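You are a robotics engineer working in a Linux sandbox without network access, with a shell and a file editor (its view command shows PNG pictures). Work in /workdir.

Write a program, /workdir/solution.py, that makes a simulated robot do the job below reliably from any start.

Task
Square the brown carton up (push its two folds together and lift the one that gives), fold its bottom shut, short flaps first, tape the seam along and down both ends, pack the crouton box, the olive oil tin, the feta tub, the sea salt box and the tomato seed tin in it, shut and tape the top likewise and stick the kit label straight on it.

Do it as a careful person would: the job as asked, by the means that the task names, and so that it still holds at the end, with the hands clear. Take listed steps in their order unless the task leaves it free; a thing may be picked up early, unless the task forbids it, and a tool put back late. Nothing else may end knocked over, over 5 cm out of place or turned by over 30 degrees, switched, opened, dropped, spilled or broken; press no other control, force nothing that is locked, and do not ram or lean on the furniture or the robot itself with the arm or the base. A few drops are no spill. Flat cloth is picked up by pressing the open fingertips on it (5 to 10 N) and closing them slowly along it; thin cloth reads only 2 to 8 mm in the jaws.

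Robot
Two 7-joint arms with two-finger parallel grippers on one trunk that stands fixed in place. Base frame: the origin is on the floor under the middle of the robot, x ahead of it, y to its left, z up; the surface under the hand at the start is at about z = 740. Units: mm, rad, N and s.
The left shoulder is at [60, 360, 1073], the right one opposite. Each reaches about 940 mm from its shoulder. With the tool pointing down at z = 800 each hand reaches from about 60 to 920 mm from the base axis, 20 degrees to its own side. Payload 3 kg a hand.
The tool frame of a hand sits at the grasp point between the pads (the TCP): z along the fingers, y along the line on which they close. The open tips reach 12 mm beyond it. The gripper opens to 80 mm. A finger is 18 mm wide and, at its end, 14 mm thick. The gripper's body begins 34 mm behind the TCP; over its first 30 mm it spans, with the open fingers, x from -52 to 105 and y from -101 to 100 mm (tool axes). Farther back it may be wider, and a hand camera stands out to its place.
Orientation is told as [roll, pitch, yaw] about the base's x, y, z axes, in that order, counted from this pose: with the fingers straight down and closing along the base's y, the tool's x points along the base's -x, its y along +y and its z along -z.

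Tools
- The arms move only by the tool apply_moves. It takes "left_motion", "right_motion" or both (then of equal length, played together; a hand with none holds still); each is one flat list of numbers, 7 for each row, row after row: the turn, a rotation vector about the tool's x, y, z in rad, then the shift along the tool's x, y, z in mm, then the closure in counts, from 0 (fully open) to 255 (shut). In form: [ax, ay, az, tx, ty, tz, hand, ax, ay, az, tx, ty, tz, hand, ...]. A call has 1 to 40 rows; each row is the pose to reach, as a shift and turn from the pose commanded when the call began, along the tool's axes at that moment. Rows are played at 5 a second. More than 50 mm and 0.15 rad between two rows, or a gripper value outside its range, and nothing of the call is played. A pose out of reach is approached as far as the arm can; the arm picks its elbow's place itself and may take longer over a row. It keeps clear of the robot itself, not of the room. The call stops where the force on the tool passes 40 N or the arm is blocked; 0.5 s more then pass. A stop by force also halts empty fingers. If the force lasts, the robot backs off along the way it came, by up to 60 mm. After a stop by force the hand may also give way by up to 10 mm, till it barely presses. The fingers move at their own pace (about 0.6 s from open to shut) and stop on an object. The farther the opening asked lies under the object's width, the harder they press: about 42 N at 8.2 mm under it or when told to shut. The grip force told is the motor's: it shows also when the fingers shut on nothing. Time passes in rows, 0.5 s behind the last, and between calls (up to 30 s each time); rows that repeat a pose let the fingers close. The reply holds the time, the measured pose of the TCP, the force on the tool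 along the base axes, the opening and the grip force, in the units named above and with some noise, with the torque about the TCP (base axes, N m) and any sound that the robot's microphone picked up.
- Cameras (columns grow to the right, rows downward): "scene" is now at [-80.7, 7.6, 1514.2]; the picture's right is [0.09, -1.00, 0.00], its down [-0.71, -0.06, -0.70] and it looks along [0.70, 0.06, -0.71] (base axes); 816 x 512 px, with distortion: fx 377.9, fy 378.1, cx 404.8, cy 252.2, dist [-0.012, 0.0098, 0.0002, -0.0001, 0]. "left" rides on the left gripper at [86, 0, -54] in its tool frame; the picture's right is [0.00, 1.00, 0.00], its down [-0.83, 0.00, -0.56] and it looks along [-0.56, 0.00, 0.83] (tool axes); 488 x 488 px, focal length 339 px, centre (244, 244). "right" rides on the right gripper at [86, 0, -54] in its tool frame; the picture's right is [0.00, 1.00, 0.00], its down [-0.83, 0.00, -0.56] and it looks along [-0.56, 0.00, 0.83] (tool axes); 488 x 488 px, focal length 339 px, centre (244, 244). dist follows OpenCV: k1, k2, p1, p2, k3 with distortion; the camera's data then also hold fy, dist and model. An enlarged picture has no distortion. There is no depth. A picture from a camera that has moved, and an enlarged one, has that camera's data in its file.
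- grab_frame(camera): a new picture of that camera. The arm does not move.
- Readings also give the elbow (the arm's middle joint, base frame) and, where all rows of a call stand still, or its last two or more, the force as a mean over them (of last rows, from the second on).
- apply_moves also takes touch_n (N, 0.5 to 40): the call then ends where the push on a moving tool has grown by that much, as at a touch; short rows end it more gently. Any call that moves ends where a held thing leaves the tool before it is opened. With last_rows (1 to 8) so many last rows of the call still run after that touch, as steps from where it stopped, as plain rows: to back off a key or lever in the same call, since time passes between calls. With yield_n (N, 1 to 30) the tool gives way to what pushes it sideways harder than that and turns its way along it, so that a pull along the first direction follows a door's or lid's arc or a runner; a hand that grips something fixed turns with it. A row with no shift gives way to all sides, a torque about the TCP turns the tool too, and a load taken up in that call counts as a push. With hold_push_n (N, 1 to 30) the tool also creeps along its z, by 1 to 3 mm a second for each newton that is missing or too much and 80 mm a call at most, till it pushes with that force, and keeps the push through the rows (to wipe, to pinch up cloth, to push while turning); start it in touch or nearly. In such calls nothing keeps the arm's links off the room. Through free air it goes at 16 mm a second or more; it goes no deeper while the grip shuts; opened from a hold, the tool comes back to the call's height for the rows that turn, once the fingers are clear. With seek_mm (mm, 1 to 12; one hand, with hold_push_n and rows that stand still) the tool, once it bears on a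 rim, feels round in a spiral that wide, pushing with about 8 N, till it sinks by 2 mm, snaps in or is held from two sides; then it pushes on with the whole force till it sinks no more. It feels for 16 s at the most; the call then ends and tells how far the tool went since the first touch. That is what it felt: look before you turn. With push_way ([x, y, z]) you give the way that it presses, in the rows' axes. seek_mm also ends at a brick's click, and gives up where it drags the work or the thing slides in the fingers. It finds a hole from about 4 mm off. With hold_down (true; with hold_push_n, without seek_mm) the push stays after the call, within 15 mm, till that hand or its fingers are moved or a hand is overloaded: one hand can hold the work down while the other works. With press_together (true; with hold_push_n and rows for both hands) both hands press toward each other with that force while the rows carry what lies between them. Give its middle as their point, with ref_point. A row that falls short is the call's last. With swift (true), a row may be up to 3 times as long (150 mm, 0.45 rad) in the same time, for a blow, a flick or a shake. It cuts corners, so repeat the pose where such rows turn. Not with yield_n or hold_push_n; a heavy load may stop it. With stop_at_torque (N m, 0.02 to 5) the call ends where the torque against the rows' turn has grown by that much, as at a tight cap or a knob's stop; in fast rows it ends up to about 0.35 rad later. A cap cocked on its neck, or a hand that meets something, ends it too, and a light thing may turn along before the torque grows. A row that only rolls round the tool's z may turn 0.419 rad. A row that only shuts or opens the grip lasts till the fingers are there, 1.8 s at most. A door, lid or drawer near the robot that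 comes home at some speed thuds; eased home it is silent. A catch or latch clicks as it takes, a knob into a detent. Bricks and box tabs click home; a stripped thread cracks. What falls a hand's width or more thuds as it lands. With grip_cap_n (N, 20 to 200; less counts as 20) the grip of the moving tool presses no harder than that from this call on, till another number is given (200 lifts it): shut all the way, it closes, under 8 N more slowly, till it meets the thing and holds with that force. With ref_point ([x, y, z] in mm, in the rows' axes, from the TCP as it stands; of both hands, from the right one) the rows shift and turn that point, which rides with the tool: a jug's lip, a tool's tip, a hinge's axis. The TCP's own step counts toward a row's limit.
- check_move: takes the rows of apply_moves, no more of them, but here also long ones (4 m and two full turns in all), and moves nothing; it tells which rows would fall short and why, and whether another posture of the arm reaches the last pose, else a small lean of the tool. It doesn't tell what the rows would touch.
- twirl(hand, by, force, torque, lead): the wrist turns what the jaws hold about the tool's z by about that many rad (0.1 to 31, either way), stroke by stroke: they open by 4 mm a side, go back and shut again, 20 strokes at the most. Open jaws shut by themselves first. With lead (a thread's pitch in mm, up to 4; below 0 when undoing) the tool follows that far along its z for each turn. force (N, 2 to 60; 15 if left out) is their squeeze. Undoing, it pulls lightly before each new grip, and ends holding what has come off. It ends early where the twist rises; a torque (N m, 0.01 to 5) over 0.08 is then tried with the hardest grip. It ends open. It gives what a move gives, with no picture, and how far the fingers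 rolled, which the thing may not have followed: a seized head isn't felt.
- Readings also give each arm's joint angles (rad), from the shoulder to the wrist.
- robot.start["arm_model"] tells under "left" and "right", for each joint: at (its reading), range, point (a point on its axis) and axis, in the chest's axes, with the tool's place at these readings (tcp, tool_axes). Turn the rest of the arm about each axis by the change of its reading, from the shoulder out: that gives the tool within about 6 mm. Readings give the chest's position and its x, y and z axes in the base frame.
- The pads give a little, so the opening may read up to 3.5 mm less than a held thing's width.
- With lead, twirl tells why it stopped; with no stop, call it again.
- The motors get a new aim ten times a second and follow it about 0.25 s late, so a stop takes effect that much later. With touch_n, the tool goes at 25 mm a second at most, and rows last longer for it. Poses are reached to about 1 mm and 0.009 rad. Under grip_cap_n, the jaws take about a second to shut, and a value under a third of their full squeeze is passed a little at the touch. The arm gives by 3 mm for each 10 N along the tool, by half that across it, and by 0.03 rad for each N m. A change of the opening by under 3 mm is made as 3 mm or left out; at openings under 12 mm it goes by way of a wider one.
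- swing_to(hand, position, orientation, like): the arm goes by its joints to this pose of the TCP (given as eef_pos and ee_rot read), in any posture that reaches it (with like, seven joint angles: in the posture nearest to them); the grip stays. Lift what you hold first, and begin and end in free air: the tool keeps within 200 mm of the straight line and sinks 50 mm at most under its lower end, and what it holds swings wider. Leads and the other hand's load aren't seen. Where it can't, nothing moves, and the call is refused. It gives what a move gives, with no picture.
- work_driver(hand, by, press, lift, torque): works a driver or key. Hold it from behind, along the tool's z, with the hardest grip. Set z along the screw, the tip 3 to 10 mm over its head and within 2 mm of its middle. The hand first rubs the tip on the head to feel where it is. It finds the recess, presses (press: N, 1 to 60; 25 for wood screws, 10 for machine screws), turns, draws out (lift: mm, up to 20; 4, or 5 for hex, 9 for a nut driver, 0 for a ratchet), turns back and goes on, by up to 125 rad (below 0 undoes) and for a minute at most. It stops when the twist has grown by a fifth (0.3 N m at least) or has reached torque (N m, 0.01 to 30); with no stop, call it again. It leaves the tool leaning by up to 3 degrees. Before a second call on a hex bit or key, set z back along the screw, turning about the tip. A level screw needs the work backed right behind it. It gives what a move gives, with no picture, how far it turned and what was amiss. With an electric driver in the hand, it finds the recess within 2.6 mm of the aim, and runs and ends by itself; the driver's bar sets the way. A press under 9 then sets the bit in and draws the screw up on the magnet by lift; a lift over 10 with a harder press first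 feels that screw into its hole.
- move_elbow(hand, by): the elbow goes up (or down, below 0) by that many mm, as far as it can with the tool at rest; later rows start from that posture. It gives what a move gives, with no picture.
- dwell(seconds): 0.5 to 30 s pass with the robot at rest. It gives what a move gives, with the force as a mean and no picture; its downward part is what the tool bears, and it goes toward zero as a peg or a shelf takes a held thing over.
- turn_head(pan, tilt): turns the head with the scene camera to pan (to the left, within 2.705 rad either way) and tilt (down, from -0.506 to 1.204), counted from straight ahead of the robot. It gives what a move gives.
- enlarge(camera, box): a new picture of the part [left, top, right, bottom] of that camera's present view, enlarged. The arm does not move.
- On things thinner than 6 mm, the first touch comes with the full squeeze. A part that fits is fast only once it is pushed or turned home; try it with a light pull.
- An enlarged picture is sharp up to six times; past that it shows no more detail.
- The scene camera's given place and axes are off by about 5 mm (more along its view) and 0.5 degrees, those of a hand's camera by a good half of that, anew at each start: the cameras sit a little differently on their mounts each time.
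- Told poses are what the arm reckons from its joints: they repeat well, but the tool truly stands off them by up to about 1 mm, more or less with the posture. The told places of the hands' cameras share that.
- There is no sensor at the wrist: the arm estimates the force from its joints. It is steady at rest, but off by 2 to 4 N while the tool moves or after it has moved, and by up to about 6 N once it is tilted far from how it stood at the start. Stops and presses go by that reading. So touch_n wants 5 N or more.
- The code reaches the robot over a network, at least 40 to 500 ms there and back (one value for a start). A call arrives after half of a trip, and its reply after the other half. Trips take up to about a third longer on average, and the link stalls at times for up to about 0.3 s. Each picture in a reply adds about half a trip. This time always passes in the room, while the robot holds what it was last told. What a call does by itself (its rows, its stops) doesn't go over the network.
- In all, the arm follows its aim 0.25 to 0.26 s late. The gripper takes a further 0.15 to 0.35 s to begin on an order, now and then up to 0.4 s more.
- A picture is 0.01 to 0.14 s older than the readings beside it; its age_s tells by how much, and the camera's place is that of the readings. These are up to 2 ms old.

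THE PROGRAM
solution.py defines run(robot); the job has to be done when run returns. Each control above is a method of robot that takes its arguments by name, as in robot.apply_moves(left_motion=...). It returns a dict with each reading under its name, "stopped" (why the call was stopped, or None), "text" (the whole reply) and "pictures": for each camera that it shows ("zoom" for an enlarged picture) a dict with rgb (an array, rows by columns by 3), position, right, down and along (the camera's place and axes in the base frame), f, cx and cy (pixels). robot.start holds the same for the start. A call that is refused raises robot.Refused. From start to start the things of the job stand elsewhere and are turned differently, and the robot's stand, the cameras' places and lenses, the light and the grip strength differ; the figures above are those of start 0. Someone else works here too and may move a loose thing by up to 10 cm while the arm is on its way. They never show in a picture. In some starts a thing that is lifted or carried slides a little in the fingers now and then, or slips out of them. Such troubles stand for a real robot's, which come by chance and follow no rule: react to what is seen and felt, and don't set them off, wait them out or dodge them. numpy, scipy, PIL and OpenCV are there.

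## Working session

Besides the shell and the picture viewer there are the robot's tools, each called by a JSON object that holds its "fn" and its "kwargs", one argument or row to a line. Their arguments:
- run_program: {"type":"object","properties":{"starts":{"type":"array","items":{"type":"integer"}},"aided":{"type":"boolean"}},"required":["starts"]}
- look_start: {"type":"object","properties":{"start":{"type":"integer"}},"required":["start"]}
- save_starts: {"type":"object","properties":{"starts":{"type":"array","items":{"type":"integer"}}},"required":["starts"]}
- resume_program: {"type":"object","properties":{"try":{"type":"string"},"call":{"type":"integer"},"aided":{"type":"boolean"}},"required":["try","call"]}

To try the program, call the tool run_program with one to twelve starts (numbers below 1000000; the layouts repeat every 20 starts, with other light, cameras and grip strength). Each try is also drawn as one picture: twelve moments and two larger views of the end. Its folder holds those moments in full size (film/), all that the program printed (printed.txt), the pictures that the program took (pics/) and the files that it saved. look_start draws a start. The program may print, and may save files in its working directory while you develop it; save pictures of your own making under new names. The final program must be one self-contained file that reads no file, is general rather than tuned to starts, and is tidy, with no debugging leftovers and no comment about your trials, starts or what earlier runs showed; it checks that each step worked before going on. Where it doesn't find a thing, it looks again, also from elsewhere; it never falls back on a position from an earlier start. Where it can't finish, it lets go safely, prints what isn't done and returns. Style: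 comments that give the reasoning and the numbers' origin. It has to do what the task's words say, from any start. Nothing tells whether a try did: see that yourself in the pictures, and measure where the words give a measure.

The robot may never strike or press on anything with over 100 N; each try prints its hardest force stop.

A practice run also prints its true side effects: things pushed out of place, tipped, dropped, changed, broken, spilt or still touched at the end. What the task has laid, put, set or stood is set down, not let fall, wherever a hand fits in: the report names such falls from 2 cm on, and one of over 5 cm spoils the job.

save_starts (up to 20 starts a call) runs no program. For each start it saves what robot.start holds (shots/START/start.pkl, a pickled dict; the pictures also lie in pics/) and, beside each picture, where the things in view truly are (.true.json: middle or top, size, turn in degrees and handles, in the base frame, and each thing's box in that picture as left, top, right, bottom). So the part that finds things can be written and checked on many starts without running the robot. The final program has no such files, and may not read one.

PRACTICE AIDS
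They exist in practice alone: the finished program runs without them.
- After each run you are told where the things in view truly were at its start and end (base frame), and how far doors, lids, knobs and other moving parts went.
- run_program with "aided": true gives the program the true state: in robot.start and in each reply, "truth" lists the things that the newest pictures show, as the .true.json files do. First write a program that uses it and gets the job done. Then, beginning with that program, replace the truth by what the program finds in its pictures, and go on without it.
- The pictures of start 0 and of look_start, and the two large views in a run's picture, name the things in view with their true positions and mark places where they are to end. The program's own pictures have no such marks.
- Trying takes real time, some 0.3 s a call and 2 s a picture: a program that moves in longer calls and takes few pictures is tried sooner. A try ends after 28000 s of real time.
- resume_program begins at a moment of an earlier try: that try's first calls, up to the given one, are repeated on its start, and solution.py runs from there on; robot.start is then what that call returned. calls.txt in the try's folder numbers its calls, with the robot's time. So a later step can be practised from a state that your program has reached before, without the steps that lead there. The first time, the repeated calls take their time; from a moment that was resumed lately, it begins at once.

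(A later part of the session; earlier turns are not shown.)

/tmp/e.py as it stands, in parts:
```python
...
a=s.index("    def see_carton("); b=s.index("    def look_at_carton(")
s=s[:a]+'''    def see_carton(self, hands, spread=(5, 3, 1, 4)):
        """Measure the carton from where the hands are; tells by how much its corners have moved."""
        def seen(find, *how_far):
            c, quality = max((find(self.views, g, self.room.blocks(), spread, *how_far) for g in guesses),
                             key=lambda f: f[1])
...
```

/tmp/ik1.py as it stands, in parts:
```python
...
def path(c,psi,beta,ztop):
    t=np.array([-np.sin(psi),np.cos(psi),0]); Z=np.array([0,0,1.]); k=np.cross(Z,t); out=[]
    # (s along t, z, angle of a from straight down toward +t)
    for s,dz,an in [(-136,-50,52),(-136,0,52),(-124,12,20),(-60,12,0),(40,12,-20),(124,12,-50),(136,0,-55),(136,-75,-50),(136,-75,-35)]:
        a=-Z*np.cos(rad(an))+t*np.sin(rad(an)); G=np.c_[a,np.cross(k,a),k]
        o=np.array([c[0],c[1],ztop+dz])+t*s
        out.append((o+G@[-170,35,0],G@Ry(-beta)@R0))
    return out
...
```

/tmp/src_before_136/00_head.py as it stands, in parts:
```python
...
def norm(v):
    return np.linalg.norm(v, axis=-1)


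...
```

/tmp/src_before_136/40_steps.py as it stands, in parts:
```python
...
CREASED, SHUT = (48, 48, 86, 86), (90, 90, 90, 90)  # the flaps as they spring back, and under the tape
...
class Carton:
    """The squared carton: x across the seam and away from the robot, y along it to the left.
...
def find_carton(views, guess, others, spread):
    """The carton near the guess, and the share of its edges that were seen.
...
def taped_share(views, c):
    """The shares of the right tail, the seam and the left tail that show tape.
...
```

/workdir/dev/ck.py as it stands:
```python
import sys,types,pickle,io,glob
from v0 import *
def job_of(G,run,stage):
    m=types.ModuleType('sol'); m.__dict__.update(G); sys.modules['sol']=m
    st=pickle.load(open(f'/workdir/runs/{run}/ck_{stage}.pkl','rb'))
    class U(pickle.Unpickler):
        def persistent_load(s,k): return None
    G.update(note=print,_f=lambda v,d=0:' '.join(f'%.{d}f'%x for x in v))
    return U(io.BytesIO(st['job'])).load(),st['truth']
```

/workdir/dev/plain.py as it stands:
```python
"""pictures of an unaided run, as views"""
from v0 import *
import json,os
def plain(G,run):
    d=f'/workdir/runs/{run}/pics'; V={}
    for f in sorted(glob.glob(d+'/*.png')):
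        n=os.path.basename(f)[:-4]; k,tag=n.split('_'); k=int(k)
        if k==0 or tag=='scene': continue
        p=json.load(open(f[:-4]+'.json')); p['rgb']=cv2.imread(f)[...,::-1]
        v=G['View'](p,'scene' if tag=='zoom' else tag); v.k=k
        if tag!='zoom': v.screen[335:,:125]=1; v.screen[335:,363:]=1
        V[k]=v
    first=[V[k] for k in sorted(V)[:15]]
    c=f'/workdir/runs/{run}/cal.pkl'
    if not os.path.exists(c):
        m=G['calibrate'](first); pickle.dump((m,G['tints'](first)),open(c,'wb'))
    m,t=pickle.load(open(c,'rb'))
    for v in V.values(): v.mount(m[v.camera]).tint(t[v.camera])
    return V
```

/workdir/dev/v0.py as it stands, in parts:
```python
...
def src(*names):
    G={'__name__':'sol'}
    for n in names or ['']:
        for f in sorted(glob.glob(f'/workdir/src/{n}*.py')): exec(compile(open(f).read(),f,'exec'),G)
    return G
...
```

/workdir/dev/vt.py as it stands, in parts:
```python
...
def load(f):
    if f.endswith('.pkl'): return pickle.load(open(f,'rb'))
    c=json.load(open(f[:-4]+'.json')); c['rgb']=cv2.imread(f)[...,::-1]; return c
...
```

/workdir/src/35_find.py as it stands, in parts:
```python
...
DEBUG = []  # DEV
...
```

```bash
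cd /workdir && cat src/10_arm.py src/50_job.py src/55_goods.py
```

```text
# ---------------------------------------------------------------------------------------------
# The arms' geometry. It is that of the right arm with all joints at 0, as the arm model of the
# robot tells it; the left arm is its mirror image. Joint angles are in rad.

LIMITS = np.array([[-2.86, 2.86], [-1.73, 1.73], [-2.86, 2.86], [0.1, 3.04], [-2.86, 2.86], [-0.58, 3.12],
                   [-3.65, 2.08]])
EASY = np.array([0.3, 0.2, 0.1, 2.0, 0, 1.2, 0])  # elbow up, forearm not twisted
SHOULDER = np.array([60, -360, 1073.0])
UPPER_ARM, FOREARM, WRIST = np.array([[82.5, 0, 316], [-82.5, 0, 384], [-88, 0, 207.1]])
MIRROR = {'left': np.diag([1.0, -1, 1]), 'right': np.eye(3)}

# The hand in its tool axes, as the robot's description and the pictures show it.
HAND_BOXES = [Box((0, 0, -71), np.eye(3), (44, 202, 74)),      # body
              Box((-41, 0, -61), np.eye(3), (22, 34, 38)),     # the black box on its back
              Box((89, 0, -63), np.eye(3), (32, 32, 34)),      # camera
              Box((48, 0, -66), np.eye(3), (52, 16, 20))]      # the camera's stalk
HAND_BALLS = np.array([[0, 0, -5, 22], [0, 40, -15, 27], [0, -40, -15, 27], [0, 72, -70, 46], [0, -72, -70, 46],
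                       [-5, 0, -68, 52], [89, 0, -63, 28]], float)


def skin(box, pitch=14):
    """Points on the faces of a block."""
    p = np.stack(np.meshgrid(*[np.linspace(-1, 1, int(2 * h / pitch) + 2) for h in box.half]), -1).reshape(-1, 3)
    return box.at(p[np.abs(p).max(1) == 1] * box.half)


HAND_SKIN = np.concatenate([skin(b) for b in HAND_BOXES])


def finger(opening, side):
    """A finger is 18 wide; it is 14 thick at its tip and flares to 26."""
    return np.array([(x, side * (opening / 2 + y * thick), z) for z, thick in ((12, 14), (-6, 20), (-25, 26), (-34, 26))
                     for x in (-9, 9) for y in (0, 1)])


def hand_points(step):
    p, r, opening = step
    return p + np.concatenate([HAND_SKIN, finger(opening, 1), finger(opening, -1)]) @ r.T


def link_axes(q):
    a = np.degrees(q)
    upper = rz(a[..., 0]) @ ry(a[..., 1]) @ rz(a[..., 2])
    fore = upper @ ry(a[..., 3])
    rolled = fore @ rz(a[..., 4])
    wrist = rolled @ ry(a[..., 5])
    return upper, fore, rolled, wrist, wrist @ rz(a[..., 6])


def tool_pose(q, hand):
    upper, fore, _, wrist, tool = link_axes(q)
    m = MIRROR[hand]
    return (SHOULDER + upper @ UPPER_ARM + fore @ FOREARM + wrist @ WRIST) @ m, m @ tool @ m


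def postures(step, hand):
    """Joint angles that reach a pose: four in closed form for each angle of the last joint."""
    m, q7 = MIRROR[hand], np.arange(LIMITS[6, 0] + 0.03, LIMITS[6, 1], 0.04)
    wrist = m @ step[1] @ m @ rz(-np.degrees(q7))
    w = m @ step[0] - SHOULDER - wrist @ WRIST
    a, b = norm(UPPER_ARM), norm(FOREARM)
    found = []
    with np.errstate(invalid='ignore'):
        q4 = (np.arccos(((w * w).sum(-1) - a * a - b * b) / (2 * a * b))
              + np.arctan2(UPPER_ARM[0], UPPER_ARM[2]) - np.arctan2(FOREARM[0], FOREARM[2]))
        u, v = FOREARM + UPPER_ARM @ ry(np.degrees(q4)), np.einsum('nji,nj->ni', wrist, w)
        for bend in (1, -1):
            reach = bend * np.sqrt(u[:, 0] ** 2 - v[:, 1] ** 2)
            q5 = np.arctan2(0, u[:, 0]) - np.arctan2(v[:, 1], reach)
            q6 = np.arctan2(reach, u[:, 2]) - np.arctan2(v[:, 0], v[:, 2])
            upper = wrist @ ry(-np.degrees(q6)) @ rz(-np.degrees(q5)) @ ry(-np.degrees(q4))
            for s in (1, -1):
                found.append(np.stack([np.arctan2(s * upper[:, 1, 2], s * upper[:, 0, 2]),
                                       s * np.arccos(np.clip(upper[:, 2, 2], -1, 1)),
                                       np.arctan2(s * upper[:, 2, 1], -s * upper[:, 2, 0]), q4, q5, q6, q7], -1))
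    middle = LIMITS.mean(1)
    q = middle + wrap(np.concatenate(found) - middle, 2 * np.pi)
    return q[joint_margin(q) > 0]


def joint_margin(q):
    return np.nan_to_num(np.minimum(q - LIMITS[:, 0], LIMITS[:, 1] - q).min(-1), nan=-1)


ARM_RADII = np.array([62, 62, 62, 58, 58, 60, 60, 52, 42, 42, 54, 54, 50, 48, 48, 48, 48], float)


def arm_balls(q, hand):
    """Middles of the balls (ARM_RADII) that cover upper arm, elbow, forearm and wrist."""
    upper, fore, rolled, wrist, _ = link_axes(q)
    elbow = SHOULDER + upper @ UPPER_ARM
    joint = elbow + fore @ FOREARM
    parts = [(SHOULDER + 0 * elbow, upper, [(0, 0, 120), (0, 0, 190), (0, 0, 250)]),
             (elbow, upper, [(0, -55, 0), (0, 55, 0)]),
             (joint, rolled, [(0, 0, -290), (0, 0, -230), (0, 35, -170), (0, 80, -120), (0, 80, -70), (0, 40, 0),
                              (0, 76, 0), (0, 0, 0)]),
             (joint, wrist, [(-88, 0, t) for t in (-30, 3, 35, 70)])]
    return np.concatenate([o[..., None, :] + np.array(p, float) @ np.swapaxes(r, -1, -2) for o, r, p in parts],
                          -2) @ MIRROR[hand]


def all_balls(q, hand, load):
    """Middles and radii of the balls that cover the arm, the hand and its load (tool axes)."""
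    p, r = tool_pose(q, hand)
    carried = np.r_[HAND_BALLS, load]
    return (np.concatenate([arm_balls(q, hand), p[..., None, :] + carried[:, :3] @ np.swapaxes(r, -1, -2)], -2),
            np.r_[ARM_RADII, carried[:, 3]])


def ball_gap(centres, radii, boxes, other=None):
    """The least room between the balls of an arm and the table, the robot and the blocks."""
    x, y, z = np.moveaxis(centres, -1, 0)
    # Toward the sides the table holds things up to 110 mm high that are not looked at.
    gap = z - TABLE - np.clip((np.abs(y) + radii - 560) * 1.5, 0, 110)
    gap = np.minimum(gap, np.hypot(x + 110, y) - 90)  # trunk and head
    post = np.hypot(x - SHOULDER[0], np.abs(y) + SHOULDER[1]) - 72 + np.maximum(0, z - 1130)  # under the shoulders
    gap[..., 10:] = np.minimum(gap, post)[..., 10:]
    for box in boxes:
        gap = np.minimum(gap, box.distance(centres))
    if other is not None:
        gap = np.minimum(gap, (norm(centres[..., None, :] - other[0]) - other[1]).min(-1))
    gap = (gap - radii).min(-1)
    n = len(ARM_RADII)
    if len(radii) > n:  # the hand against its own upper arm
        own = norm(centres[..., n:, None, :] - centres[..., None, :7, :]) - radii[n:, None] - radii[:7]
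        gap = np.minimum(gap, own.min((-1, -2)))
    return gap


def follow(path, hand, boxes=(), other=None):
    """The postures at the first step, the worst margin along the path from each, and those at its end.

    Like the robot, it takes each step with the least turn of the joints, and where one is at its limit
    it makes do with the others. The margin is the distance from the limits in rad, or the arm's room
    from the blocks and the other arm in units of 100 mm; it is below 0 where a step is missed.
    """
    m, first = MIRROR[hand], postures(path[0], hand)
    q, worst = first, np.ones(len(first))
    for p, r, _ in path if len(first) else ():
        free = np.ones(q.shape, bool)
        for _ in range(3):
            upper, fore, rolled, wrist, tool = link_axes(q)
            elbow = SHOULDER + upper @ UPPER_ARM
            joint = elbow + fore @ FOREARM
            tip = joint + wrist @ WRIST
            about = np.stack([Z + 0 * tip, rz(np.degrees(q[:, 0]))[..., 1], upper[..., 2], upper[..., 1], fore[..., 2],
                              rolled[..., 1], wrist[..., 2]], 1)
            lever = tip[:, None] - np.stack([SHOULDER + 0 * tip] * 3 + [elbow, joint, joint, tip], 1)
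            # 300 mm count as 1 rad.
            effect = np.concatenate([np.cross(about, lever) / 300, about], -1) * free[..., None]
            miss = np.c_[(m @ p - tip) / 300, rotvec(m @ r @ m @ np.swapaxes(tool, 1, 2))]
            damped = np.swapaxes(effect, 1, 2) @ effect + 1e-4 * np.eye(6)
            q = q + (effect @ np.linalg.solve(damped, miss[..., None]))[..., 0]
            free &= (q > LIMITS[:, 0]) & (q < LIMITS[:, 1])
            q = np.clip(q, *LIMITS.T)
        balls = arm_balls(q, hand)  # the last four lie on the tool's axis, in whichever posture
        worst = np.minimum.reduce([worst, joint_margin(q), 0.4 - 20 * norm(miss),
                                   ball_gap(balls, ARM_RADII, (), other) / 100,
                                   ball_gap(balls[:, :-4], ARM_RADII[:-4], boxes) / 100])
    return first, worst, q


def posture_worth(q, margin):
    return np.minimum(margin, 0.3) + 2 * np.minimum(margin, 0.15) - 0.04 * norm(q - EASY)


def route(start, goal, gap, need):
    """Corners of a way through joint space that keeps this much room, or None."""
    rng = np.random.default_rng(need)
    ends = gap(np.array([start, goal]))

    def free(a, b):
        q = np.linspace(a, b, int(np.abs(b - a).max() / 0.04) + 2)
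        # Near its ends the way cannot have more room than they have.
        least = np.minimum(ends[0] - 3 + 40 * np.abs(q - start).max(1), ends[1] - 3 + 40 * np.abs(q - goal).max(1))
        return (gap(q) >= np.minimum(need, least)).all()

    def nearby(count, *spreads):
        q = start + (goal - start) * rng.random((count, 1)) + rng.normal(0, rng.choice(spreads, (count, 1)), (count, 7))
        return np.clip(q, LIMITS[:, 0] + 0.1, LIMITS[:, 1] - 0.1)

    if free(start, goal):
        return [start, goal]
    # One corner mostly does. The shortest ways, for the tool and for the joints, are tried first.
    corners = nearby(2000, 0.1, 0.2, 0.4)
    corners = corners[gap(corners) > need]
    length = sum(norm(tool_pose(corners, 'right')[0] - tool_pose(q, 'right')[0]) + 100 * norm(corners - q)
                 for q in (start, goal))
    for q in corners[length.argsort()[:400:2]]:
        if free(start, q) and free(q, goal):
            return [start, q, goal]
    trees = [[start]], [[goal]]  # else two trees grow till they meet; a branch is its whole way from the root
    for i, q in enumerate(nearby(4000, 0.3, 0.9)):
        mine, theirs = trees[i % 2], trees[1 - i % 2]
        branch = mine[norm(np.array([b[-1] for b in mine]) - q).argmin()]
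        q = branch[-1] + (q - branch[-1]) * min(1, 0.8 / norm(q - branch[-1]))
        if not free(branch[-1], q):
            continue
        mine.append(branch + [q])
        rest = theirs[norm(np.array([b[-1] for b in theirs]) - q).argmin()]
        if free(q, rest[-1]):
            way = (mine[-1] + rest[::-1])[::1 - 2 * (i % 2)]
            corners, at = [start], 0
            while at < len(way) - 1:
                at = next(j for j in range(len(way) - 1, at, -1) if j == at + 1 or free(way[at], way[j]))
                corners.append(way[at])
            return corners
    return None


# ---------------------------------------------------------------------------------------------
# Keeping track of the table

def above(x, y, z, yaw=0, pitch=0, hand='left'):
    """A step with open jaws pointing down, told for the left hand and mirrored for the right."""
    return np.array([x, y * SIDE[hand], z], float), rz(yaw * SIDE[hand]) @ ry(pitch) @ DOWN, 80


STAND_BY = (380, 540, 1100)  # here a hand is out of the head's sight of the table
# Turning the hands between the pictures tells where the cameras sit on them.
FIRST_LOOKS = (STAND_BY, (430, 330, 1080), (450, 240, 1080, -60), (600, 260, 1080, -130), (520, 300, 1060, -50, 30),
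               (560, 190, 1100, 0, -8))
FURTHER_LOOKS = ((420, 320, 1140, 0, 10), (450, 520, 1020, 0, 15), (620, 420, 1100, -50, 15), (420, 400, 1000, 50),
                 (680, 330, 1050, -20, 20), (340, 200, 1020, 0, 15))


CLEAR_LEVEL = TABLE + 290  # over the flaps of the carton, whichever way up it stands
ANYWHERE = standing((600, 0), 0, (760, 1500, 190))  # the room that a lost thing may take up
CARTON_SEEN = 0.42  # a right fit shows over half of the edges, a wrong one a third at most


class Job:
    """The robot, and where the things were last seen."""

    def __init__(self, robot):
        self.arms = Arms(robot)
        self.eyes = Eyes(self.arms)
        self.room, self.seen, self.views = Room({}, 0), {}, []
        self.carton = self.clutter = self.tube_place = self.work_place = None
        self.gun_home, self.gun_taken = None, False
        self.missed = []  # each hand and step of a grip on the gun that the arm did not get to
        self.zones = []  # points that the hands and the carton are going to need
        self.aloft = False  # whether the carton is in the air between the hands
        self.held, self.grip = {}, {}  # for each hand: the name of what it holds, and how it holds it
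        self.packed = {}  # the goods in the carton, as blocks in its axes

    def put(self, name, place):
        self.seen[name], self.room.things[name] = place, THINGS[name][1](place)

    def remove(self, name):
        self.room.things.pop(name, None)

    def hold(self, hand, name, grip, balls):
        self.remove(name)
        self.held[hand], self.grip[hand], self.arms.load[hand] = name, grip, np.array(balls, float)
        self.arms.width[hand] = self.arms.opening(hand)

    def let_go(self, hand, opening):
        self.held.pop(hand, None)
        self.arms.width.pop(hand, None)
        self.arms.load[hand] = NO_LOAD
        self.arms.jaws(**{hand: opening})

    def withdraw(self, why):
        """After a stop, take the hands out of the work. What they still hold, they keep."""
        arms = self.arms
        if self.aloft:
            self.aloft = False
            arms.move(touch=8, **{h: [shifted(arms.aim[h], -160 * Z)] for h in HANDS})
        arms.take(arms.robot.dwell(seconds=1.5))  # jaws that have lost a thing shut, and the thing comes to rest
        for hand in HANDS:
            if self.held.get(hand) == 'kit label':
                if f'({hand} hand): the held thing left' in why:
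                    self.let_go(hand, 14)
            elif arms.aim[hand][2] == 0 and arms.opening(hand) < arms.width.get(hand, 90) - 8:
                self.let_go(hand, min(80, arms.opening(hand) + 14))
        for hand in HANDS[::-1]:  # the left hand may be holding the carton against the right one
            centres, radii = arms.balls(hand)
            low = CLEAR_LEVEL - (centres[:, 2] - radii)[len(ARM_RADII):].min()
            if low > 0:
                arms.ease(6, **{hand: [shifted(back(arms.aim[hand], 30), 20 * Z)]})
                arms.ease(25, **{hand: [shifted(arms.aim[hand], max(0, low - 20) * Z)]})

    def attempt(self, step, *more):
        """Do a step; where a move of it is stopped, withdraw and do it again."""
        why = None
        for _ in range(5):
            try:
                if why:
                    self.withdraw(why)
                return step(self, *more)
            except (Stopped, self.arms.robot.Refused) as stop:
                why = str(stop)
                note('AGAIN', step.__name__, why[:90], [f'{f.name}:{f.lineno}' for f in _tb.extract_tb(stop.__traceback__)[1:]])  # DEV
        raise Unfinished(why)

    def round_about(self, *without):
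        """The room with the carton in it, and without these things."""
        room = self.room.without(*without)
        room.things['carton'] = [self.carton.block()] if self.carton else []
< truncated lines 303-309 >
...ore: further blocks to go round."""
        blocks = self.room.blocks() + list(more) + (self.carton.outline()[1] if self.carton else [])
        for hand, path in paths.items():
            self.arms.travel(hand, path, blocks, len(paths) == 1, aside)

    def stand_by(self, *hands, aside=False):
        self.go(aside=aside, **{h: [above(*STAND_BY, hand=h)] for h in hands})

    def seek(self, name, views, reach=None):
        """Find a thing within reach of where it was, or anywhere."""
        find, _, size = THINGS[name]
        area = WHOLE_TABLE if reach is None else near(THINGS[name][1](self.seen[name])[0].centre, size + reach)
        place = find(views, area, self.blocks(name))
        if place is not None:
            self.put(name, place)
        return place is not None

    def search(self, names, views=(), hands=HANDS):
        """Look from more and more places till the things are found."""
        views = list(views)
        for look in (None,) + FURTHER_LOOKS:
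            if look:
                self.go(ANYWHERE, **{h: [above(*look, hand=h)] for h in hands})
                views += [self.eyes.hand(h) for h in hands]
            names = [name for name in names if not self.seek(name, views)]
            if not names:
                return
        raise Unfinished('cannot find the ' + ' or the '.join(names))

    def find_again(self, name):
        hands = [h for h in HANDS if h not in self.held]
        self.remove(name)
        self.arms.lift(CLEAR_LEVEL, *hands)
        self.go(ANYWHERE, aside=True, **{h: [above(*STAND_BY, hand=h)] for h in hands})
        if name == 'tape gun' and self.gun_taken:
            return find_lost_gun(self)
        views = [*self.overview(170), *map(self.eyes.hand, hands)]
        for _ in range(5):
            self.search([name], views, hands)
            # From afar, a drawing on the leaflet can pass for one of the goods.
            if name not in GOODS or self.seek(name, self.views_round(self.seen[name].centre), 15):
                return self.remove('look-alikes')
            note('look-alike', _f(self.seen[name].centre))  # DEV
            self.room.things.setdefault('look-alikes', []).extend(self.room.things.pop(name))
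        raise Unfinished(f'cannot find the {name}')

    def look(self, name, hands):
        """Look at a thing again from where the hands are; tells by how much it has moved."""
        old = THINGS[name][1](self.seen[name])
        views = [self.eyes.hand(h) for h in hands]
        if not self.seek(name, views, 15):
            views.append(self.eyes.scene(near(old[0].centre, THINGS[name][2] + 120)))
            if not self.seek(name, views, 120):
                self.find_again(name)
                return np.inf
        return max(cdist(a.corners(), b.corners()).min(1).max() for a, b in zip(old, self.room.things[name]))

    def overview(self, nearest=300):
        return [self.eyes.scene((nearest, 1000, y - 200, y + 200), TABLE + 120) for y in (430, 0, -430)]

    def views_round(self, spot):
        """Pictures of a spot from the head and from all sides that the nearer hand can get to."""
        hand, blocks = 'left' if spot[1] > 0 else 'right', [ANYWHERE, self.room.wall(), *self.blocks()]
        self.stand_by(OTHER[hand])
        views, toward = [self.eyes.scene(near(spot, 260), TABLE + 200)], spot - MIRROR[hand] @ SHOULDER
        outward = rz(np.degrees(np.arctan2(toward[1], toward[0])))
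        for turned in (90, 30, -30, -90):
            # The camera then sees the spot in the middle of what the fingers leave free. Far out, the hand must lean.
            steps = [placed((340 * Z - 60 * X, DOWN, 80), np.r_[spot[:2], TABLE], outward @ ry(-lean) @ rz(turned))
                     for lean in (0, 15, 30)]
            for step in [s for s in steps if margin(blocks, **{hand: [s]}) > 0 and gap_to(blocks, s) > 20][:1]:
                with contextlib.suppress(Stopped):
                    self.go(ANYWHERE, self.room.wall(), **{hand: [step]})
                    views.append(self.eyes.hand(hand))
        if hand == 'left':
            self.stand_by(hand)
        return views

    def look_round(self):
        """Someone may have moved something. What seems so from afar is looked at from close by."""
        self.stand_by(*HANDS, aside=True)
        views = self.overview(170) + [self.eyes.hand(h) for h in HANDS]
        for name in [name for name in THINGS if name in self.room.things]:
            place, old = self.seen[name], self.room.things[name][0]
            if self.seek(name, views, 15) or self.seek(name, views, 120):
                new = self.room.things[name][0]
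                self.put(name, place)
                if cdist(old.corners(), new.corners()).min(1).max() > 9:
                    note('moved?', name, _f(old.centre), _f(new.centre))  # DEV
                    self.seek(name, self.views_round((old.centre + new.centre) / 2), 120)
                    note('now', _f(self.room.things[name][0].centre))  # DEV

    def see_carton(self, hands, spread=(5, 3, 1, 4)):
        """Measure the carton from where the hands are; tells by how much its corners have moved."""
        def seen(find, *how_far):
            c, quality = max((find(self.views, g, self.room.blocks(), spread, *how_far) for g in guesses),
                             key=lambda f: f[1])
            note('carton', *how_far, _f(c.xy), _f([c.yaw, c.skew], 1), _f(c.flaps), c.taped, 'q%.2f' % quality, true_carton())  # DEV
            if quality >= CARTON_SEEN:
                self.carton = c
            return quality >= CARTON_SEEN

        old = self.carton
        # Once the flaps are creased, tape may hold them down or not.
        guesses = [old] + [old.with_flaps(CREASED if old.taped else SHUT, not old.taped)] * int(old.flaps.min() > 30)
        self.views = [self.eyes.hand(h) for h in hands] + [self.eyes.scene(near(old.xy, 190), old.origin[2] + FLAP)]
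        if not seen(find_carton):
            self.views[-1] = self.eyes.scene(near(old.xy, 290), old.origin[2] + FLAP)
            if not seen(search_carton, 105, 14):
                self.go(ANYWHERE, aside=True, **{h: [above(*STAND_BY, hand=h)] for h in HANDS if h not in self.held})
                self.views = self.overview() + [self.eyes.hand(h) for h in HANDS]
                if not seen(search_carton, 315, 42):
                    raise Unfinished('cannot find the carton')
                return np.inf
        return norm(self.carton.xy - old.xy) + 2.6 * abs(self.carton.yaw - old.yaw)

    def look_at_carton(self, guess, spread=(7, 4, 1, 4)):
        """Measure the carton well, with the hands over its ends."""
        self.carton = guess
        for _ in range(3):
            self.go(**{h: [within_reach(self.carton.view_from(SIDE[h]), h)] for h in HANDS})
            if self.see_carton(HANDS, spread) < 50:
                break
        return self.carton

    def off_place(self):
        """How far the carton's ends are from where it is to be worked on."""
        return norm((np.r_[self.carton.xy, self.carton.yaw] - self.work_place) * (1, 1, 2))

    def come_to_carton(self, paths):
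        """Take the hands to the first steps of paths(carton), and see that it has stayed where it was."""
        for _ in range(4):
            c = self.carton
            self.go(**paths(c))
            if self.see_carton(list(paths(c))) < 7:
                self.carton = c
                return c
            if not self.held:
                self.look_at_carton(self.carton)
        raise Unfinished('the carton does not stay in its place')


def survey(job):
    """Look at the table from all sides, calibrate the cameras and find everything."""
    arms, eyes = job.arms, job.eyes
    arms.move(FAST, **{h: [(np.r_[arms.aim[h][0][:2] - (30, 0), STAND_BY[2]], arms.aim[h][1], 80),
                           above(*STAND_BY, hand=h)] for h in HANDS})
    eyes.aim_head()
    views = job.overview()
    for look in FIRST_LOOKS:
        arms.move(FAST, **{h: [above(*look, hand=h)] for h in HANDS})
        views += [eyes.hand(h) for h in HANDS]
    eyes.mounts, eyes.tints = calibrate(views), tints(views)
    for v in views:
        v.tint(eyes.tints[v.camera])
    job.search(THINGS, views)
    job.gun_home = job.seen['tape gun']
    job.room.front = find_front(views, job.blocks())
    leaflet = find_leaflet(views, job.room.front)
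    if leaflet:  # only an obstacle, which need not be there
        job.room.things['leaflet'] = [leaflet]
    job.clutter = find_clutter(views, job.blocks(), job.room.front)


# ---------------------------------------------------------------------------------------------
# Handling the goods

GENTLE = 20  # the lightest grip there is; the goods are light cartons and tubs


def drag(arms, force, **paths):
    """Press on a thing with the fingertips and draw it along: they hold better than the table does."""
    arms.move(25, **{h: [shifted(p[0], 14 * Z)] for h, p in paths.items()})
    arms.move(CREEP, **{h: [shifted(p[0], 4 * Z)] for h, p in paths.items()})
    if arms.press(force, 16, **{h: -Z for h in paths}):
        arms.move(**{h: [shifted(s, arms.aim[h][0] - p[0][0]) for s in p] for h, p in paths.items()})
    arms.nudge(**{h: 12 * Z for h in paths})
    arms.nudge(FAST, **{h: 90 * Z for h in paths})


def hand_for(box):
    return 'left' if box.centre[1] > -60 else 'right'


def easiest(hand, options, blocks):
    """Of several paths, the one with most room for the hand and most freedom for the arm."""
    def worth(path):
        freedom = margin(blocks, **{hand: [shifted(path[0], 70 * Z)] + path})
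        return min(gap_to(blocks, *path), 14) + np.interp(freedom, (-1, 0, 0.4), (-150, 0, 10))

    return max(options, key=worth)


def dragging(hand, top, by, blocks, leans):
    """The path of fingertips that draw a thing along by its top. They lie as flat on it as room and reach allow."""
    paths = []
    for lean in leans:
        frame = ry(-lean) @ DOWN @ rz(180 * (lean > 25))  # leaning further, the camera must be on the upper side
        presses = [(top + 12 * Z, rz(yaw) @ frame, 12) for yaw in range(-180, 180, 15)]
        path = easiest(hand, [[p, shifted(p, by)] for p in presses], blocks)
        if gap_to(blocks, *path) > 7 and margin(blocks, **{hand: [shifted(path[0], 70 * Z)] + path}) > 0.1:
            return path
        paths.append(path)
    return easiest(hand, paths, blocks)


def draw_out(job, name):
    """Slide one of the goods to where the hand has room to grasp it. If it is hemmed in, a neighbour goes first."""
    def slid(*without):
        """Where it would go without these things, and whether it could be grasped there."""
        goal = job.round_about(name, *without).for_good(box, hand, job.clutter, sliding=True)
        return goal, graspable(goal, job.blocks(name, *without))

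    box, hand = job.seen[name], hand_for(job.seen[name])
    goal, helps = slid()
    if not helps:
        others = GOODS.keys() & job.room.things.keys() - {name}
        for other in sorted(others, key=lambda n: norm(job.seen[n].centre - box.centre)):
            if graspable(job.seen[other], job.blocks(other)) and slid(other)[1]:
                return job.attempt(set_aside, other, skin(standing(box.centre, 0, (260, 260, 1))))
    by = goal.centre - box.centre
    path = dragging(hand, box.at((0, 0, box.half[2])), by, job.blocks(name), (0, 12))
    job.go(**{hand: [shifted(path[0], 70 * Z)] + path})
    if job.look(name, [hand]) < 12:
        box = job.seen[name]
        drag(job.arms, 6, **{hand: [shifted(p, box.at((0, 0, box.half[2] + 12)) - path[0][0]) for p in path]})
        job.put(name, Box(box.centre + by, box.axes, 2 * box.half))


def tipping(box, step):
    """A grasp that leans one way, and the steps that tip the block the other way, well past its balance."""
    edge = box.centre - box.half[2] * Z - box.half[0] * step[1][:, 0]
    step = step[0], step[1] @ ry(-22), step[2]
    return [step] + [placed(shifted(step, -edge, 0), edge, rotmat(np.radians(a) * step[1][:, 1]))
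                     for a in range(11, 56, 11)]


def pick(job, name):
    """Take one of the goods from the table; tells with which hand. The grip is its block in the tool's axes."""
    arms = job.arms
    for hand, held in job.held.items():
        if held == name:
            return hand
    for _ in range(8):
        if name not in job.room.things:
            job.find_again(name)
        hand = hand_for(job.seen[name])

        def grasps():
            """What has fallen on its side or end is laid flat, unless it fits into the carton as it is."""
            box = job.seen[name]
            return [tipping(box, step) if box.half[2] > box.half[0] else [step]
                    for step in (grasp(box, 0), grasp(box, 180))]

        path = easiest(hand, grasps(), job.blocks(name))
        if gap_to(job.blocks(name), path[0]) < 7:
            draw_out(job, name)
            continue
        job.go(**{hand: [shifted(path[0], 70 * Z)] + path})
        arms.jaws(rest=0, cap=200, **{hand: path[0][2]})
        if job.look(name, [hand]) > 25:
            continue
        box, (step, *tips) = job.seen[name], min(grasps(), key=lambda g: distance(g[0], path[0])[1])
        if gap_to(job.blocks(name), step) < 4:
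            continue
        arms.move(25, **{hand: [shifted(step, 45 * Z), shifted(step, 24 * Z)]})
        if not arms.move(touch=10, **{hand: [step]}):
            arms.jaws(cap=GENTLE, **{hand: 0})
            if tips:
                arms.move(6, **{hand: tips})
                job.remove(name)
            elif abs(arms.opening(hand) + 1.5 - 2 * box.half[1]) < 5:
                p, r = arms.pose(hand)
                job.hold(hand, name, Box((box.centre - p) @ r * (1, 0, 1), r.T @ box.axes, 2 * box.half),
                         [(0, 0, 14, norm(box.half))])
                arms.move(**{hand: [shifted(step, 20 * Z, 0)]})
                arms.lift(TABLE + 170, hand)
                return hand
            arms.jaws(**{hand: step[2]})
        arms.nudge(25, **{hand: 70 * Z})
    raise Unfinished(f'cannot pick up the {name}')


def set_aside(job, name, *avoid):
    """Put one of the goods down where it is out of the way of the work, and of further points to avoid."""
    arms = job.arms
    hand = pick(job, name)
    box = job.round_about().for_good(job.seen[name], hand, job.clutter, [*job.zones, *avoid])
    step = easiest(hand, [[grasp(box, turned)] for turned in (0, 180)], job.blocks())[0]
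    job.go(**{hand: [shifted(step, 70 * Z, 0), step]})
    arms.move(25, **{hand: [shifted(step, 15 * Z, 0)]})
    arms.move(CREEP, touch=8, **{hand: [shifted(step, 0, 0)]})
    job.let_go(hand, step[2])
    arms.nudge(25, **{hand: 70 * Z})
    job.put(name, box)


def clear_for(job, *choices):
    job.zones = [choice.zone for choice in choices]
    for name in GOODS:
        if any(name in choice.hinder for choice in choices):
            job.attempt(set_aside, name)
```

```bash
cd /workdir && cat dev/proof.py; tail -60 runs/121_start201/calls.txt | cut -c1-170; grep -n -i "stop" runs/121_start201/calls.txt | cut -c1-200 | head
```

```text
"""proof.py RUN [first] [count] -> /tmp/a.png: per start: taped bottom (left,right), packed (left), end (left,right,zoom)"""
import sys,glob,json,cv2,numpy as np,re,os
dirs=sorted(glob.glob(f'/workdir/runs/{sys.argv[1]}_start*'),key=lambda d:int(d.split('start')[-1]))
a=int(sys.argv[2]) if len(sys.argv)>2 else 0; n=int(sys.argv[3]) if len(sys.argv)>3 else 5
rows=[];S=210
for d in dirs[a:a+n]:
    fs=sorted(glob.glob(d+'/pics/*.png'),key=lambda f:int(os.path.basename(f).split('_')[0]))
    kinds=[os.path.basename(f)[:-4].split('_')[1] for f in fs]; up,down=[],[]
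    for i in range(len(fs)-2):
        if kinds[i:i+3]==['left','right','zoom']:
            J=[json.load(open(f[:-4]+'.json')) for f in fs[i:i+2]]
            P=[np.array(j.get('position') or j.get('pos')) for j in J]
            if abs(np.linalg.norm(P[0]-P[1])-552)<12 and abs(P[0][2]-P[1][2])<5:
                if abs(P[0][2]-1141.5)<5: down.append(fs[i:i+3])
                if abs(P[0][2]-1057.5)<5: up.append(fs[i:i+3])
    def im(f,box=None):
        x=cv2.imread(f)
        if box: x=x[box[1]:box[3],box[0]:box[2]]
        else:
            h,w=x.shape[:2]; m=int(min(h,w)*.9); x=x[(h-m)//2:(h+m)//2,(w-m)//2:(w+m)//2]
        return cv2.resize(x,(S,S),interpolation=cv2.INTER_AREA)
    B=(104,140,384,420)
    ins=[f for f in fs if 'zoom' not in f and 'scene' not in f and abs(json.load(open(f[:-4]+'.json'))['position'][2]-1064)<2.5 and json.load(open(f[:-4]+'.json'))['along'][0]>0.3]
    end=cv2.imread(sorted(glob.glob(d+'/film/*.png'))[-1])[100:330,150:660]
    r=[im(down[-1][0],B),im(down[-1][1],B),im(ins[-1],(64,90,424,450)),im(up[-1][0],B),im(up[-1][1],B),cv2.resize(end,(S*510//230,S))]
    r=np.hstack(r); cv2.putText(r,d.split('start')[-1]+f' {len(down)}/{len(up)}',(4,18),0,.6,(0,255,255),2); rows.append(r)
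cv2.imwrite('/tmp/a.png',np.vstack(rows))
648 1016.8 s apply_moves
649 1018.7 s swing_to
650 1020.6 s swing_to
651 1022.1 s apply_moves
652 1023.6 s apply_moves
653 1025.0 s apply_moves
654 1026.0 s apply_moves
655 1026.9 s apply_moves
656 1027.9 s apply_moves
657 1028.8 s apply_moves
658 1030.4 s apply_moves
659 1033.0 s apply_moves
660 1034.3 s apply_moves
661 1035.5 s apply_moves
662 1037.6 s swing_to
663 1039.8 s swing_to
664 1041.2 s apply_moves
665 1043.4 s apply_moves
666 1044.8 s apply_moves
667 1045.7 s apply_moves
668 1046.7 s apply_moves
669 1047.6 s apply_moves
670 1048.6 s apply_moves
671 1049.7 s apply_moves
672 1051.1 s apply_moves
673 1052.5 s apply_moves
674 1053.4 s apply_moves
675 1054.4 s apply_moves
676 1055.3 s apply_moves
677 1056.3 s apply_moves
678 1057.5 s apply_moves
679 1058.8 s apply_moves
680 1060.2 s apply_moves
681 1061.1 s apply_moves
682 1062.1 s apply_moves
683 1063.1 s apply_moves
684 1064.0 s apply_moves
685 1065.2 s apply_moves
686 1066.5 s apply_moves
687 1067.9 s apply_moves
688 1068.9 s apply_moves
689 1069.8 s apply_moves
690 1070.8 s apply_moves
691 1071.7 s apply_moves
692 1072.7 s apply_moves
693 1073.7 s apply_moves
694 1074.8 s apply_moves
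695 1076.0 s apply_moves
696 1077.9 s swing_to
697 1078.9 s apply_moves
698 1081.1 s swing_to
699 1082.5 s apply_moves
700 1082.6 s grab_frame
701 1082.7 s grab_frame
702 1082.7 s enlarge
703 1085.5 s swing_to
704 1087.2 s apply_moves
705 1088.8 s swing_to
706 1090.5 s swing_to
707 1092.2 s apply_moves
```

```bash
cd /workdir && cat src/20_move.py
```

```text
# ---------------------------------------------------------------------------------------------
# Moving

FAST, SLOW, CREEP = 45, 11, 3  # mm a row. A knock rises by about 5 N for each mm a row.
NO_LOAD = np.zeros((0, 4))


class Stopped(Exception):
    """A move did not get to its end."""


def shifted(step, by, opening=None):
    return step[0] + by, step[1], step[2] if opening is None else opening


def back(step, by, opening=None):
    """The step drawn back along the fingers."""
    return shifted(step, -by * step[1][:, 2], opening)


def between(a, b, part):
    return a[0] + (b[0] - a[0]) * part, a[1] @ rotmat(rotvec(a[1].T @ b[1]) * part), b[2]


def distance(a, b):
    """Shift (mm) and turn (rad) between two poses."""
    return norm(b[0] - a[0]), norm(rotvec(a[1].T @ b[1]))


def filled(paths, pace, turning=None):
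    """Paths of equal length with steps put in, so that none is longer than the pace."""
    turning = turning or min(0.14, max(0.05, pace / 130))
    out = [[p[0]] for p in paths]
    for i in range(1, len(paths[0])):
        n = max(int(np.ceil(max(s / pace, t / turning, 1e-3))) for s, t in (distance(p[i - 1], p[i]) for p in paths))
        for o, p in zip(out, paths):
            o += [between(p[i - 1], p[i], k / n) for k in range(1, n + 1)]
    return out


class Arms:
    """Keeps each hand's aim, as rows are counted from it, and the last readings."""

    def __init__(self, robot):
        self.robot, self.reading = robot, robot.start
        self.aim = {h: (*self.pose(h), 80) for h in HANDS}
        self.load = {h: NO_LOAD for h in HANDS}
        self.width = {}  # the opening with which a hand took what it holds
        self.heard = ''

    def pose(self, hand):
        turned = Rotation.from_euler('xyz', self.reading[hand + '_ee_rot']).as_matrix()
        return np.array(self.reading[hand + '_eef_pos'], float), turned @ DOWN

    def joints(self, hand):
        return np.array(self.reading[hand + '_joint angles'], float)

    def force(self, hand):
        return np.array(self.reading[hand + '_ft_force'], float)

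    def opening(self, hand):
        return self.reading[hand + '_opening']

    def balls(self, hand):
        return all_balls(self.joints(hand), hand, self.load[hand])

    def anchor(self, *hands):
        """Count from where a free hand really is; that takes out its sag and its lag."""
        for h in hands:
            self.aim[h] = (*self.pose(h), self.aim[h][2])

    def take(self, reply):
        self.reading = reply
        self.heard += ' '.join(t for t in reply['text'].split('\n') if t.startswith('heard'))

    def trouble(self):
        """Why the last call was stopped, or None. A thing can also slip out between two calls."""
        empty = [h for h, width in self.width.items() if self.opening(h) < width - 8]
        return f'({empty[0]} hand): the held thing left the tool' if empty else self.reading['stopped']

    def rows(self, hand, steps):
        p0, r0, _ = self.aim[hand]
        return [float(v) for p, r, opening in steps
                for v in (*rotvec(r0.T @ r), *(r0.T @ (p - p0)), round(255 * (1 - opening / 80)))]

    def move(self, pace=SLOW, rest=1, touch=None, cap=None, **paths):
        """Take one hand or both through their steps. With touch, tells whether a touch ended it."""
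        hands = list(paths)
        steps = filled([[self.aim[h]] + list(paths[h]) for h in hands], pace)
        steps = [s[1:] + s[-1:] * rest for s in steps]
        options = {k: v for k, v in (('touch_n', touch), ('grip_cap_n', cap)) if v}
        for i in range(0, len(steps[0]), 40):
            part = {h: s[i:i + 40] for h, s in zip(hands, steps)}
            self.take(self.robot.apply_moves(**{h + '_motion': self.rows(h, s) for h, s in part.items()}, **options))
            self.aim.update({h: s[-1] for h, s in part.items()})
            why = self.trouble()
            if not why and any(np.greater(distance(self.pose(h), self.aim[h]), (16, 0.12)).any() for h in hands):
                why = 'out of reach'
            if why:
                self.anchor(*hands)
                if touch and 'as much as was asked' in why:
                    return True
                raise Stopped(why)
        return False

    def jaws(self, cap=None, rest=3, **openings):
        for last in (False, True):  # the jolt of jaws that meet a thing can stop the call
            try:
                return self.move(rest=rest, cap=cap, **{h: [shifted(self.aim[h], 0, o)] for h, o in openings.items()})
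            except Stopped as why:
                if last or 'passed its limit' not in str(why):
                    raise

    def press(self, force, reach, rest=None, **ways):
        """Feel forward, each hand along its way, till it pushes with the force; False if none is met.

        The arms give by about 0.3 mm for each newton. rest: the forces that were read in free air.
        """
        rest, gone = rest or {h: self.force(h) for h in ways}, dict.fromkeys(ways, 0.0)
        for _ in range(25):
            lack = {h: force + (self.force(h) - rest[h]) @ way for h, way in ways.items()}
            if all(-0.5 * force < miss < 0.15 * force for miss in lack.values()):
                return True
            if max(gone.values()) > reach:
                break
            step = {h: np.clip(0.28 * miss, -3, 3) for h, miss in lack.items()}
            gone = {h: gone[h] + step[h] for h in ways}
            try:
                self.move(CREEP, **{h: [shifted(self.aim[h], step[h] * way)] for h, way in ways.items()})
            except Stopped as why:  # a fingertip's edge can jolt as it meets a thing; that leaves no load behind
                if 'passed its limit' not in str(why) or any(norm(self.force(h) - rest[h]) > 10 for h in ways):
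                    raise
        return False

    def nudge(self, pace=SLOW, **shifts):
        self.move(pace, **{h: [shifted(self.aim[h], by)] for h, by in shifts.items()})

    def ease(self, pace=SLOW, **paths):
        """Move in free air as far as it goes: the steps need not be reached."""
        for hand, path in paths.items():
            try:
                self.move(pace, **{hand: path})
            except Stopped as why:
                if 'left the tool' in str(why):
                    raise

    def lift(self, level, *hands):
        self.ease(FAST, **{h: [shifted(self.aim[h], Z * (level - self.aim[h][0][2]))] for h in hands
                           if self.aim[h][0][2] < level})

    def swing(self, hand, goal):
        """Go to a posture. swing_to takes only ways on which the tool goes nearly straight, so go in legs.

        Nor does it fold the elbow as far as plain rows do; there they take over.
        """
        at = self.joints(hand)
        todo = list(np.linspace(at, goal, int(np.abs(goal - at).max() / 0.9) + 2)[1:])
        while todo:
            p, r = tool_pose(todo[0], hand)
            try:
                self.take(self.robot.swing_to(hand=hand, position=p.tolist(), like=todo[0].tolist(),
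                                              orientation=Rotation.from_matrix(r @ DOWN).as_euler('xyz').tolist()))
            except self.robot.Refused:
                if np.abs(todo[0] - at).max() > 0.2:
                    todo.insert(0, (at + todo[0]) / 2)
                    continue
                if max(at[3], todo[0][3]) < 2.8:
                    return False
                self.ease(25, **{hand: [(p, r, self.aim[hand][2])]})
            self.anchor(hand)
            if self.trouble():
                raise Stopped(self.trouble())
            at = todo.pop(0)
        return True

    def travel(self, hand, path, boxes, alone, aside):
        """Go to the path's first step, round the blocks, in a posture that suits the whole path.

        alone: the other arm stays where it is while this one is on the path.
        aside: the elbow is to be no further in than the shoulder, so that the head sees past it.
        """
        other = self.balls(OTHER[hand])
        q, margin, _ = follow(filled([path], 60, 0.25)[0], hand, boxes, other if alone else None)
        if margin.max(initial=-1) < -0.2:
            raise Stopped(f'no posture of the {hand} arm fits')

        def gap(q):
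            return ball_gap(*all_balls(q, hand, self.load[hand]), boxes, other)

        worth = posture_worth(q, np.minimum(margin, gap(q) / 50 + 0.1))
        if aside:
            worth -= 0.005 * np.maximum(0, arm_balls(q, 'right')[:, 3:5, 1].mean(1) - SHOULDER[1])
        goal = q[(worth - 0.04 * norm(q - self.joints(hand))).argmax()]
        for need in (30, 55, 80, 15):  # where the robot refuses a way, it wants more room from itself
            way = route(self.joints(hand), goal, gap, need)
            if way and all(self.swing(hand, corner) for corner in way[1:]):
                break
        else:
            if norm(self.joints(hand) - goal) > 0.5:
                raise Stopped(f'no free way for the {hand} arm')
        self.move(**{hand: [path[0]]})
        self.anchor(hand)
```

```bash
cd /workdir && cat > x/gap.py <<'EOF'
import sys
from ck import *
G=src(); globals().update(G)
from plain import plain
import json,os,glob
def checks(run):
    d=f'/workdir/runs/{run}'
    fs=sorted(glob.glob(d+'/pics/*.png'),key=lambda f:int(os.path.basename(f).split('_')[0]))
    kinds=[os.path.basename(f)[:-4].split('_')[1] for f in fs]; up,down=[],[]
    num=[int(os.path.basename(f).split('_')[0]) for f in fs]
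    for i in range(len(fs)-2):
        if kinds[i:i+3]==['left','right','zoom']:
            J=[json.load(open(f[:-4]+'.json')) for f in fs[i:i+2]]
            P=[np.array(j.get('position') or j.get('pos')) for j in J]
            if abs(np.linalg.norm(P[0]-P[1])-552)<12 and abs(P[0][2]-P[1][2])<5:
                xy=(P[0]+P[1])[:2]/2; dd=P[0]-P[1]; yaw=np.degrees(np.arctan2(dd[1],dd[0]))-90
                if abs(P[0][2]-1141.5)<5: down.append((num[i:i+3],xy,yaw,True))
                if abs(P[0][2]-1057.5)<5: up.append((num[i:i+3],xy,yaw,False))
    return down,up
if __name__=='__main__':
    run=sys.argv[1]
    V=plain(G,run); down,up=checks(run)
    print([u[0] for u in down],[u[0] for u in up])
    ims=[]
    for ks,xy,yaw,bu in up[-4:]:
        vs=[V[k] for k in ks]
        c,q=find_carton(vs,Carton(xy,yaw,bu,0,SHUT,True),[],(7,4,1,4))
        DEBUG[:]=[0]; s=taped_share(vs,c); print(ks,c.xy.round(),round(c.yaw,1),round(q,2),s); [print('   ',d) for d in DEBUG[1:]]
        ims.append(np.hstack([cv2.resize(cv2.imread(glob.glob(f'runs/{run}/pics/{k:03d}_*.png')[0]),(488,488)) for k in ks]))
    cv2.imwrite('/tmp/a.png',np.vstack(ims[-3:]))
EOF
./py x/gap.py 121_start201
```

```text
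(no output)
```

```bash
cd /workdir && cat py; ./py x/gap.py 121_start201; echo rc $?; ls -la /tmp/a.png
```

```text
#!/bin/bash
PYTHONPATH=/workdir/dev:$PYTHONPATH exec python "$@"
rc 0
-rw-r--r-- 1 agent agent 1857591 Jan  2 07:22 /tmp/a.png
```

```bash
cd /workdir && sed -i "s/^G=src(); globals().update(G)/MAIN=__name__=='__main__'; G=src(); globals().update({k:v for k,v in G.items() if not k.startswith('__')})/; s/^if __name__=='__main__':/if MAIN:/" x/gap.py && time ./py x/gap.py 121_start201
```

```text
[[87, 88, 89], [115, 116, 117], [178, 179, 180], [296, 297, 298]] [[339, 340, 341], [527, 528, 529], [584, 585, 586], [686, 687, 688], [766, 767, 768]]
[527, 528, 529] [571. -19.] 19.7 0.32 [0.16666667 0.25       0.08333333]
    [0.71 0.27 0.01 0.01 0.01 0.   0.   0.   0.   0.   0.   0.02]
    [0.06 0.05 0.07 0.16 0.17 0.39 0.36 0.23 0.04 0.03 0.   0.3 ]
    [0.01 0.   0.   0.   0.   0.   0.   0.   0.   0.   0.19 0.62]
[584, 585, 586] [574. -16.] 21.1 0.43 [0.16666667 0.25       0.08333333]
    [0.72 0.44 0.04 0.   0.01 0.01 0.   0.   0.   0.   0.   0.  ]
    [0.06 0.12 0.21 0.26 0.   0.61 0.   0.25 0.21 0.17 0.18 0.2 ]
    [0.   0.01 0.   0.   0.   0.   0.   0.03 0.04 0.02 0.12 0.57]
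[686, 687, 688] [574. -17.] 21.2 0.54 [1.         0.83333333 1.        ]
    [0.73 0.74 0.74 0.76 0.74 0.76 0.75 0.75 0.75 0.77 0.75 0.71]
    [0.03 0.01 0.58 0.59 0.61 0.58 0.61 0.62 0.64 0.64 0.65 0.66]
    [0.36 0.69 0.76 0.7  0.67 0.71 0.71 0.69 0.68 0.67 0.7  0.67]
[766, 767, 768] [572. -14.] 20.8 0.54 [1.         0.33333333 1.        ]
    [0.75 0.75 0.75 0.75 0.74 0.75 0.76 0.75 0.75 0.78 0.77 0.75]
    [0.03 0.02 0.58 0.02 0.01 0.   0.   0.02 0.   0.63 0.64 0.66]
    [0.38 0.71 0.73 0.7  0.71 0.75 0.67 0.71 0.65 0.71 0.71 0.7 ]
real	0m7.304s
user	0m9.931s
sys	0m0.733s
```

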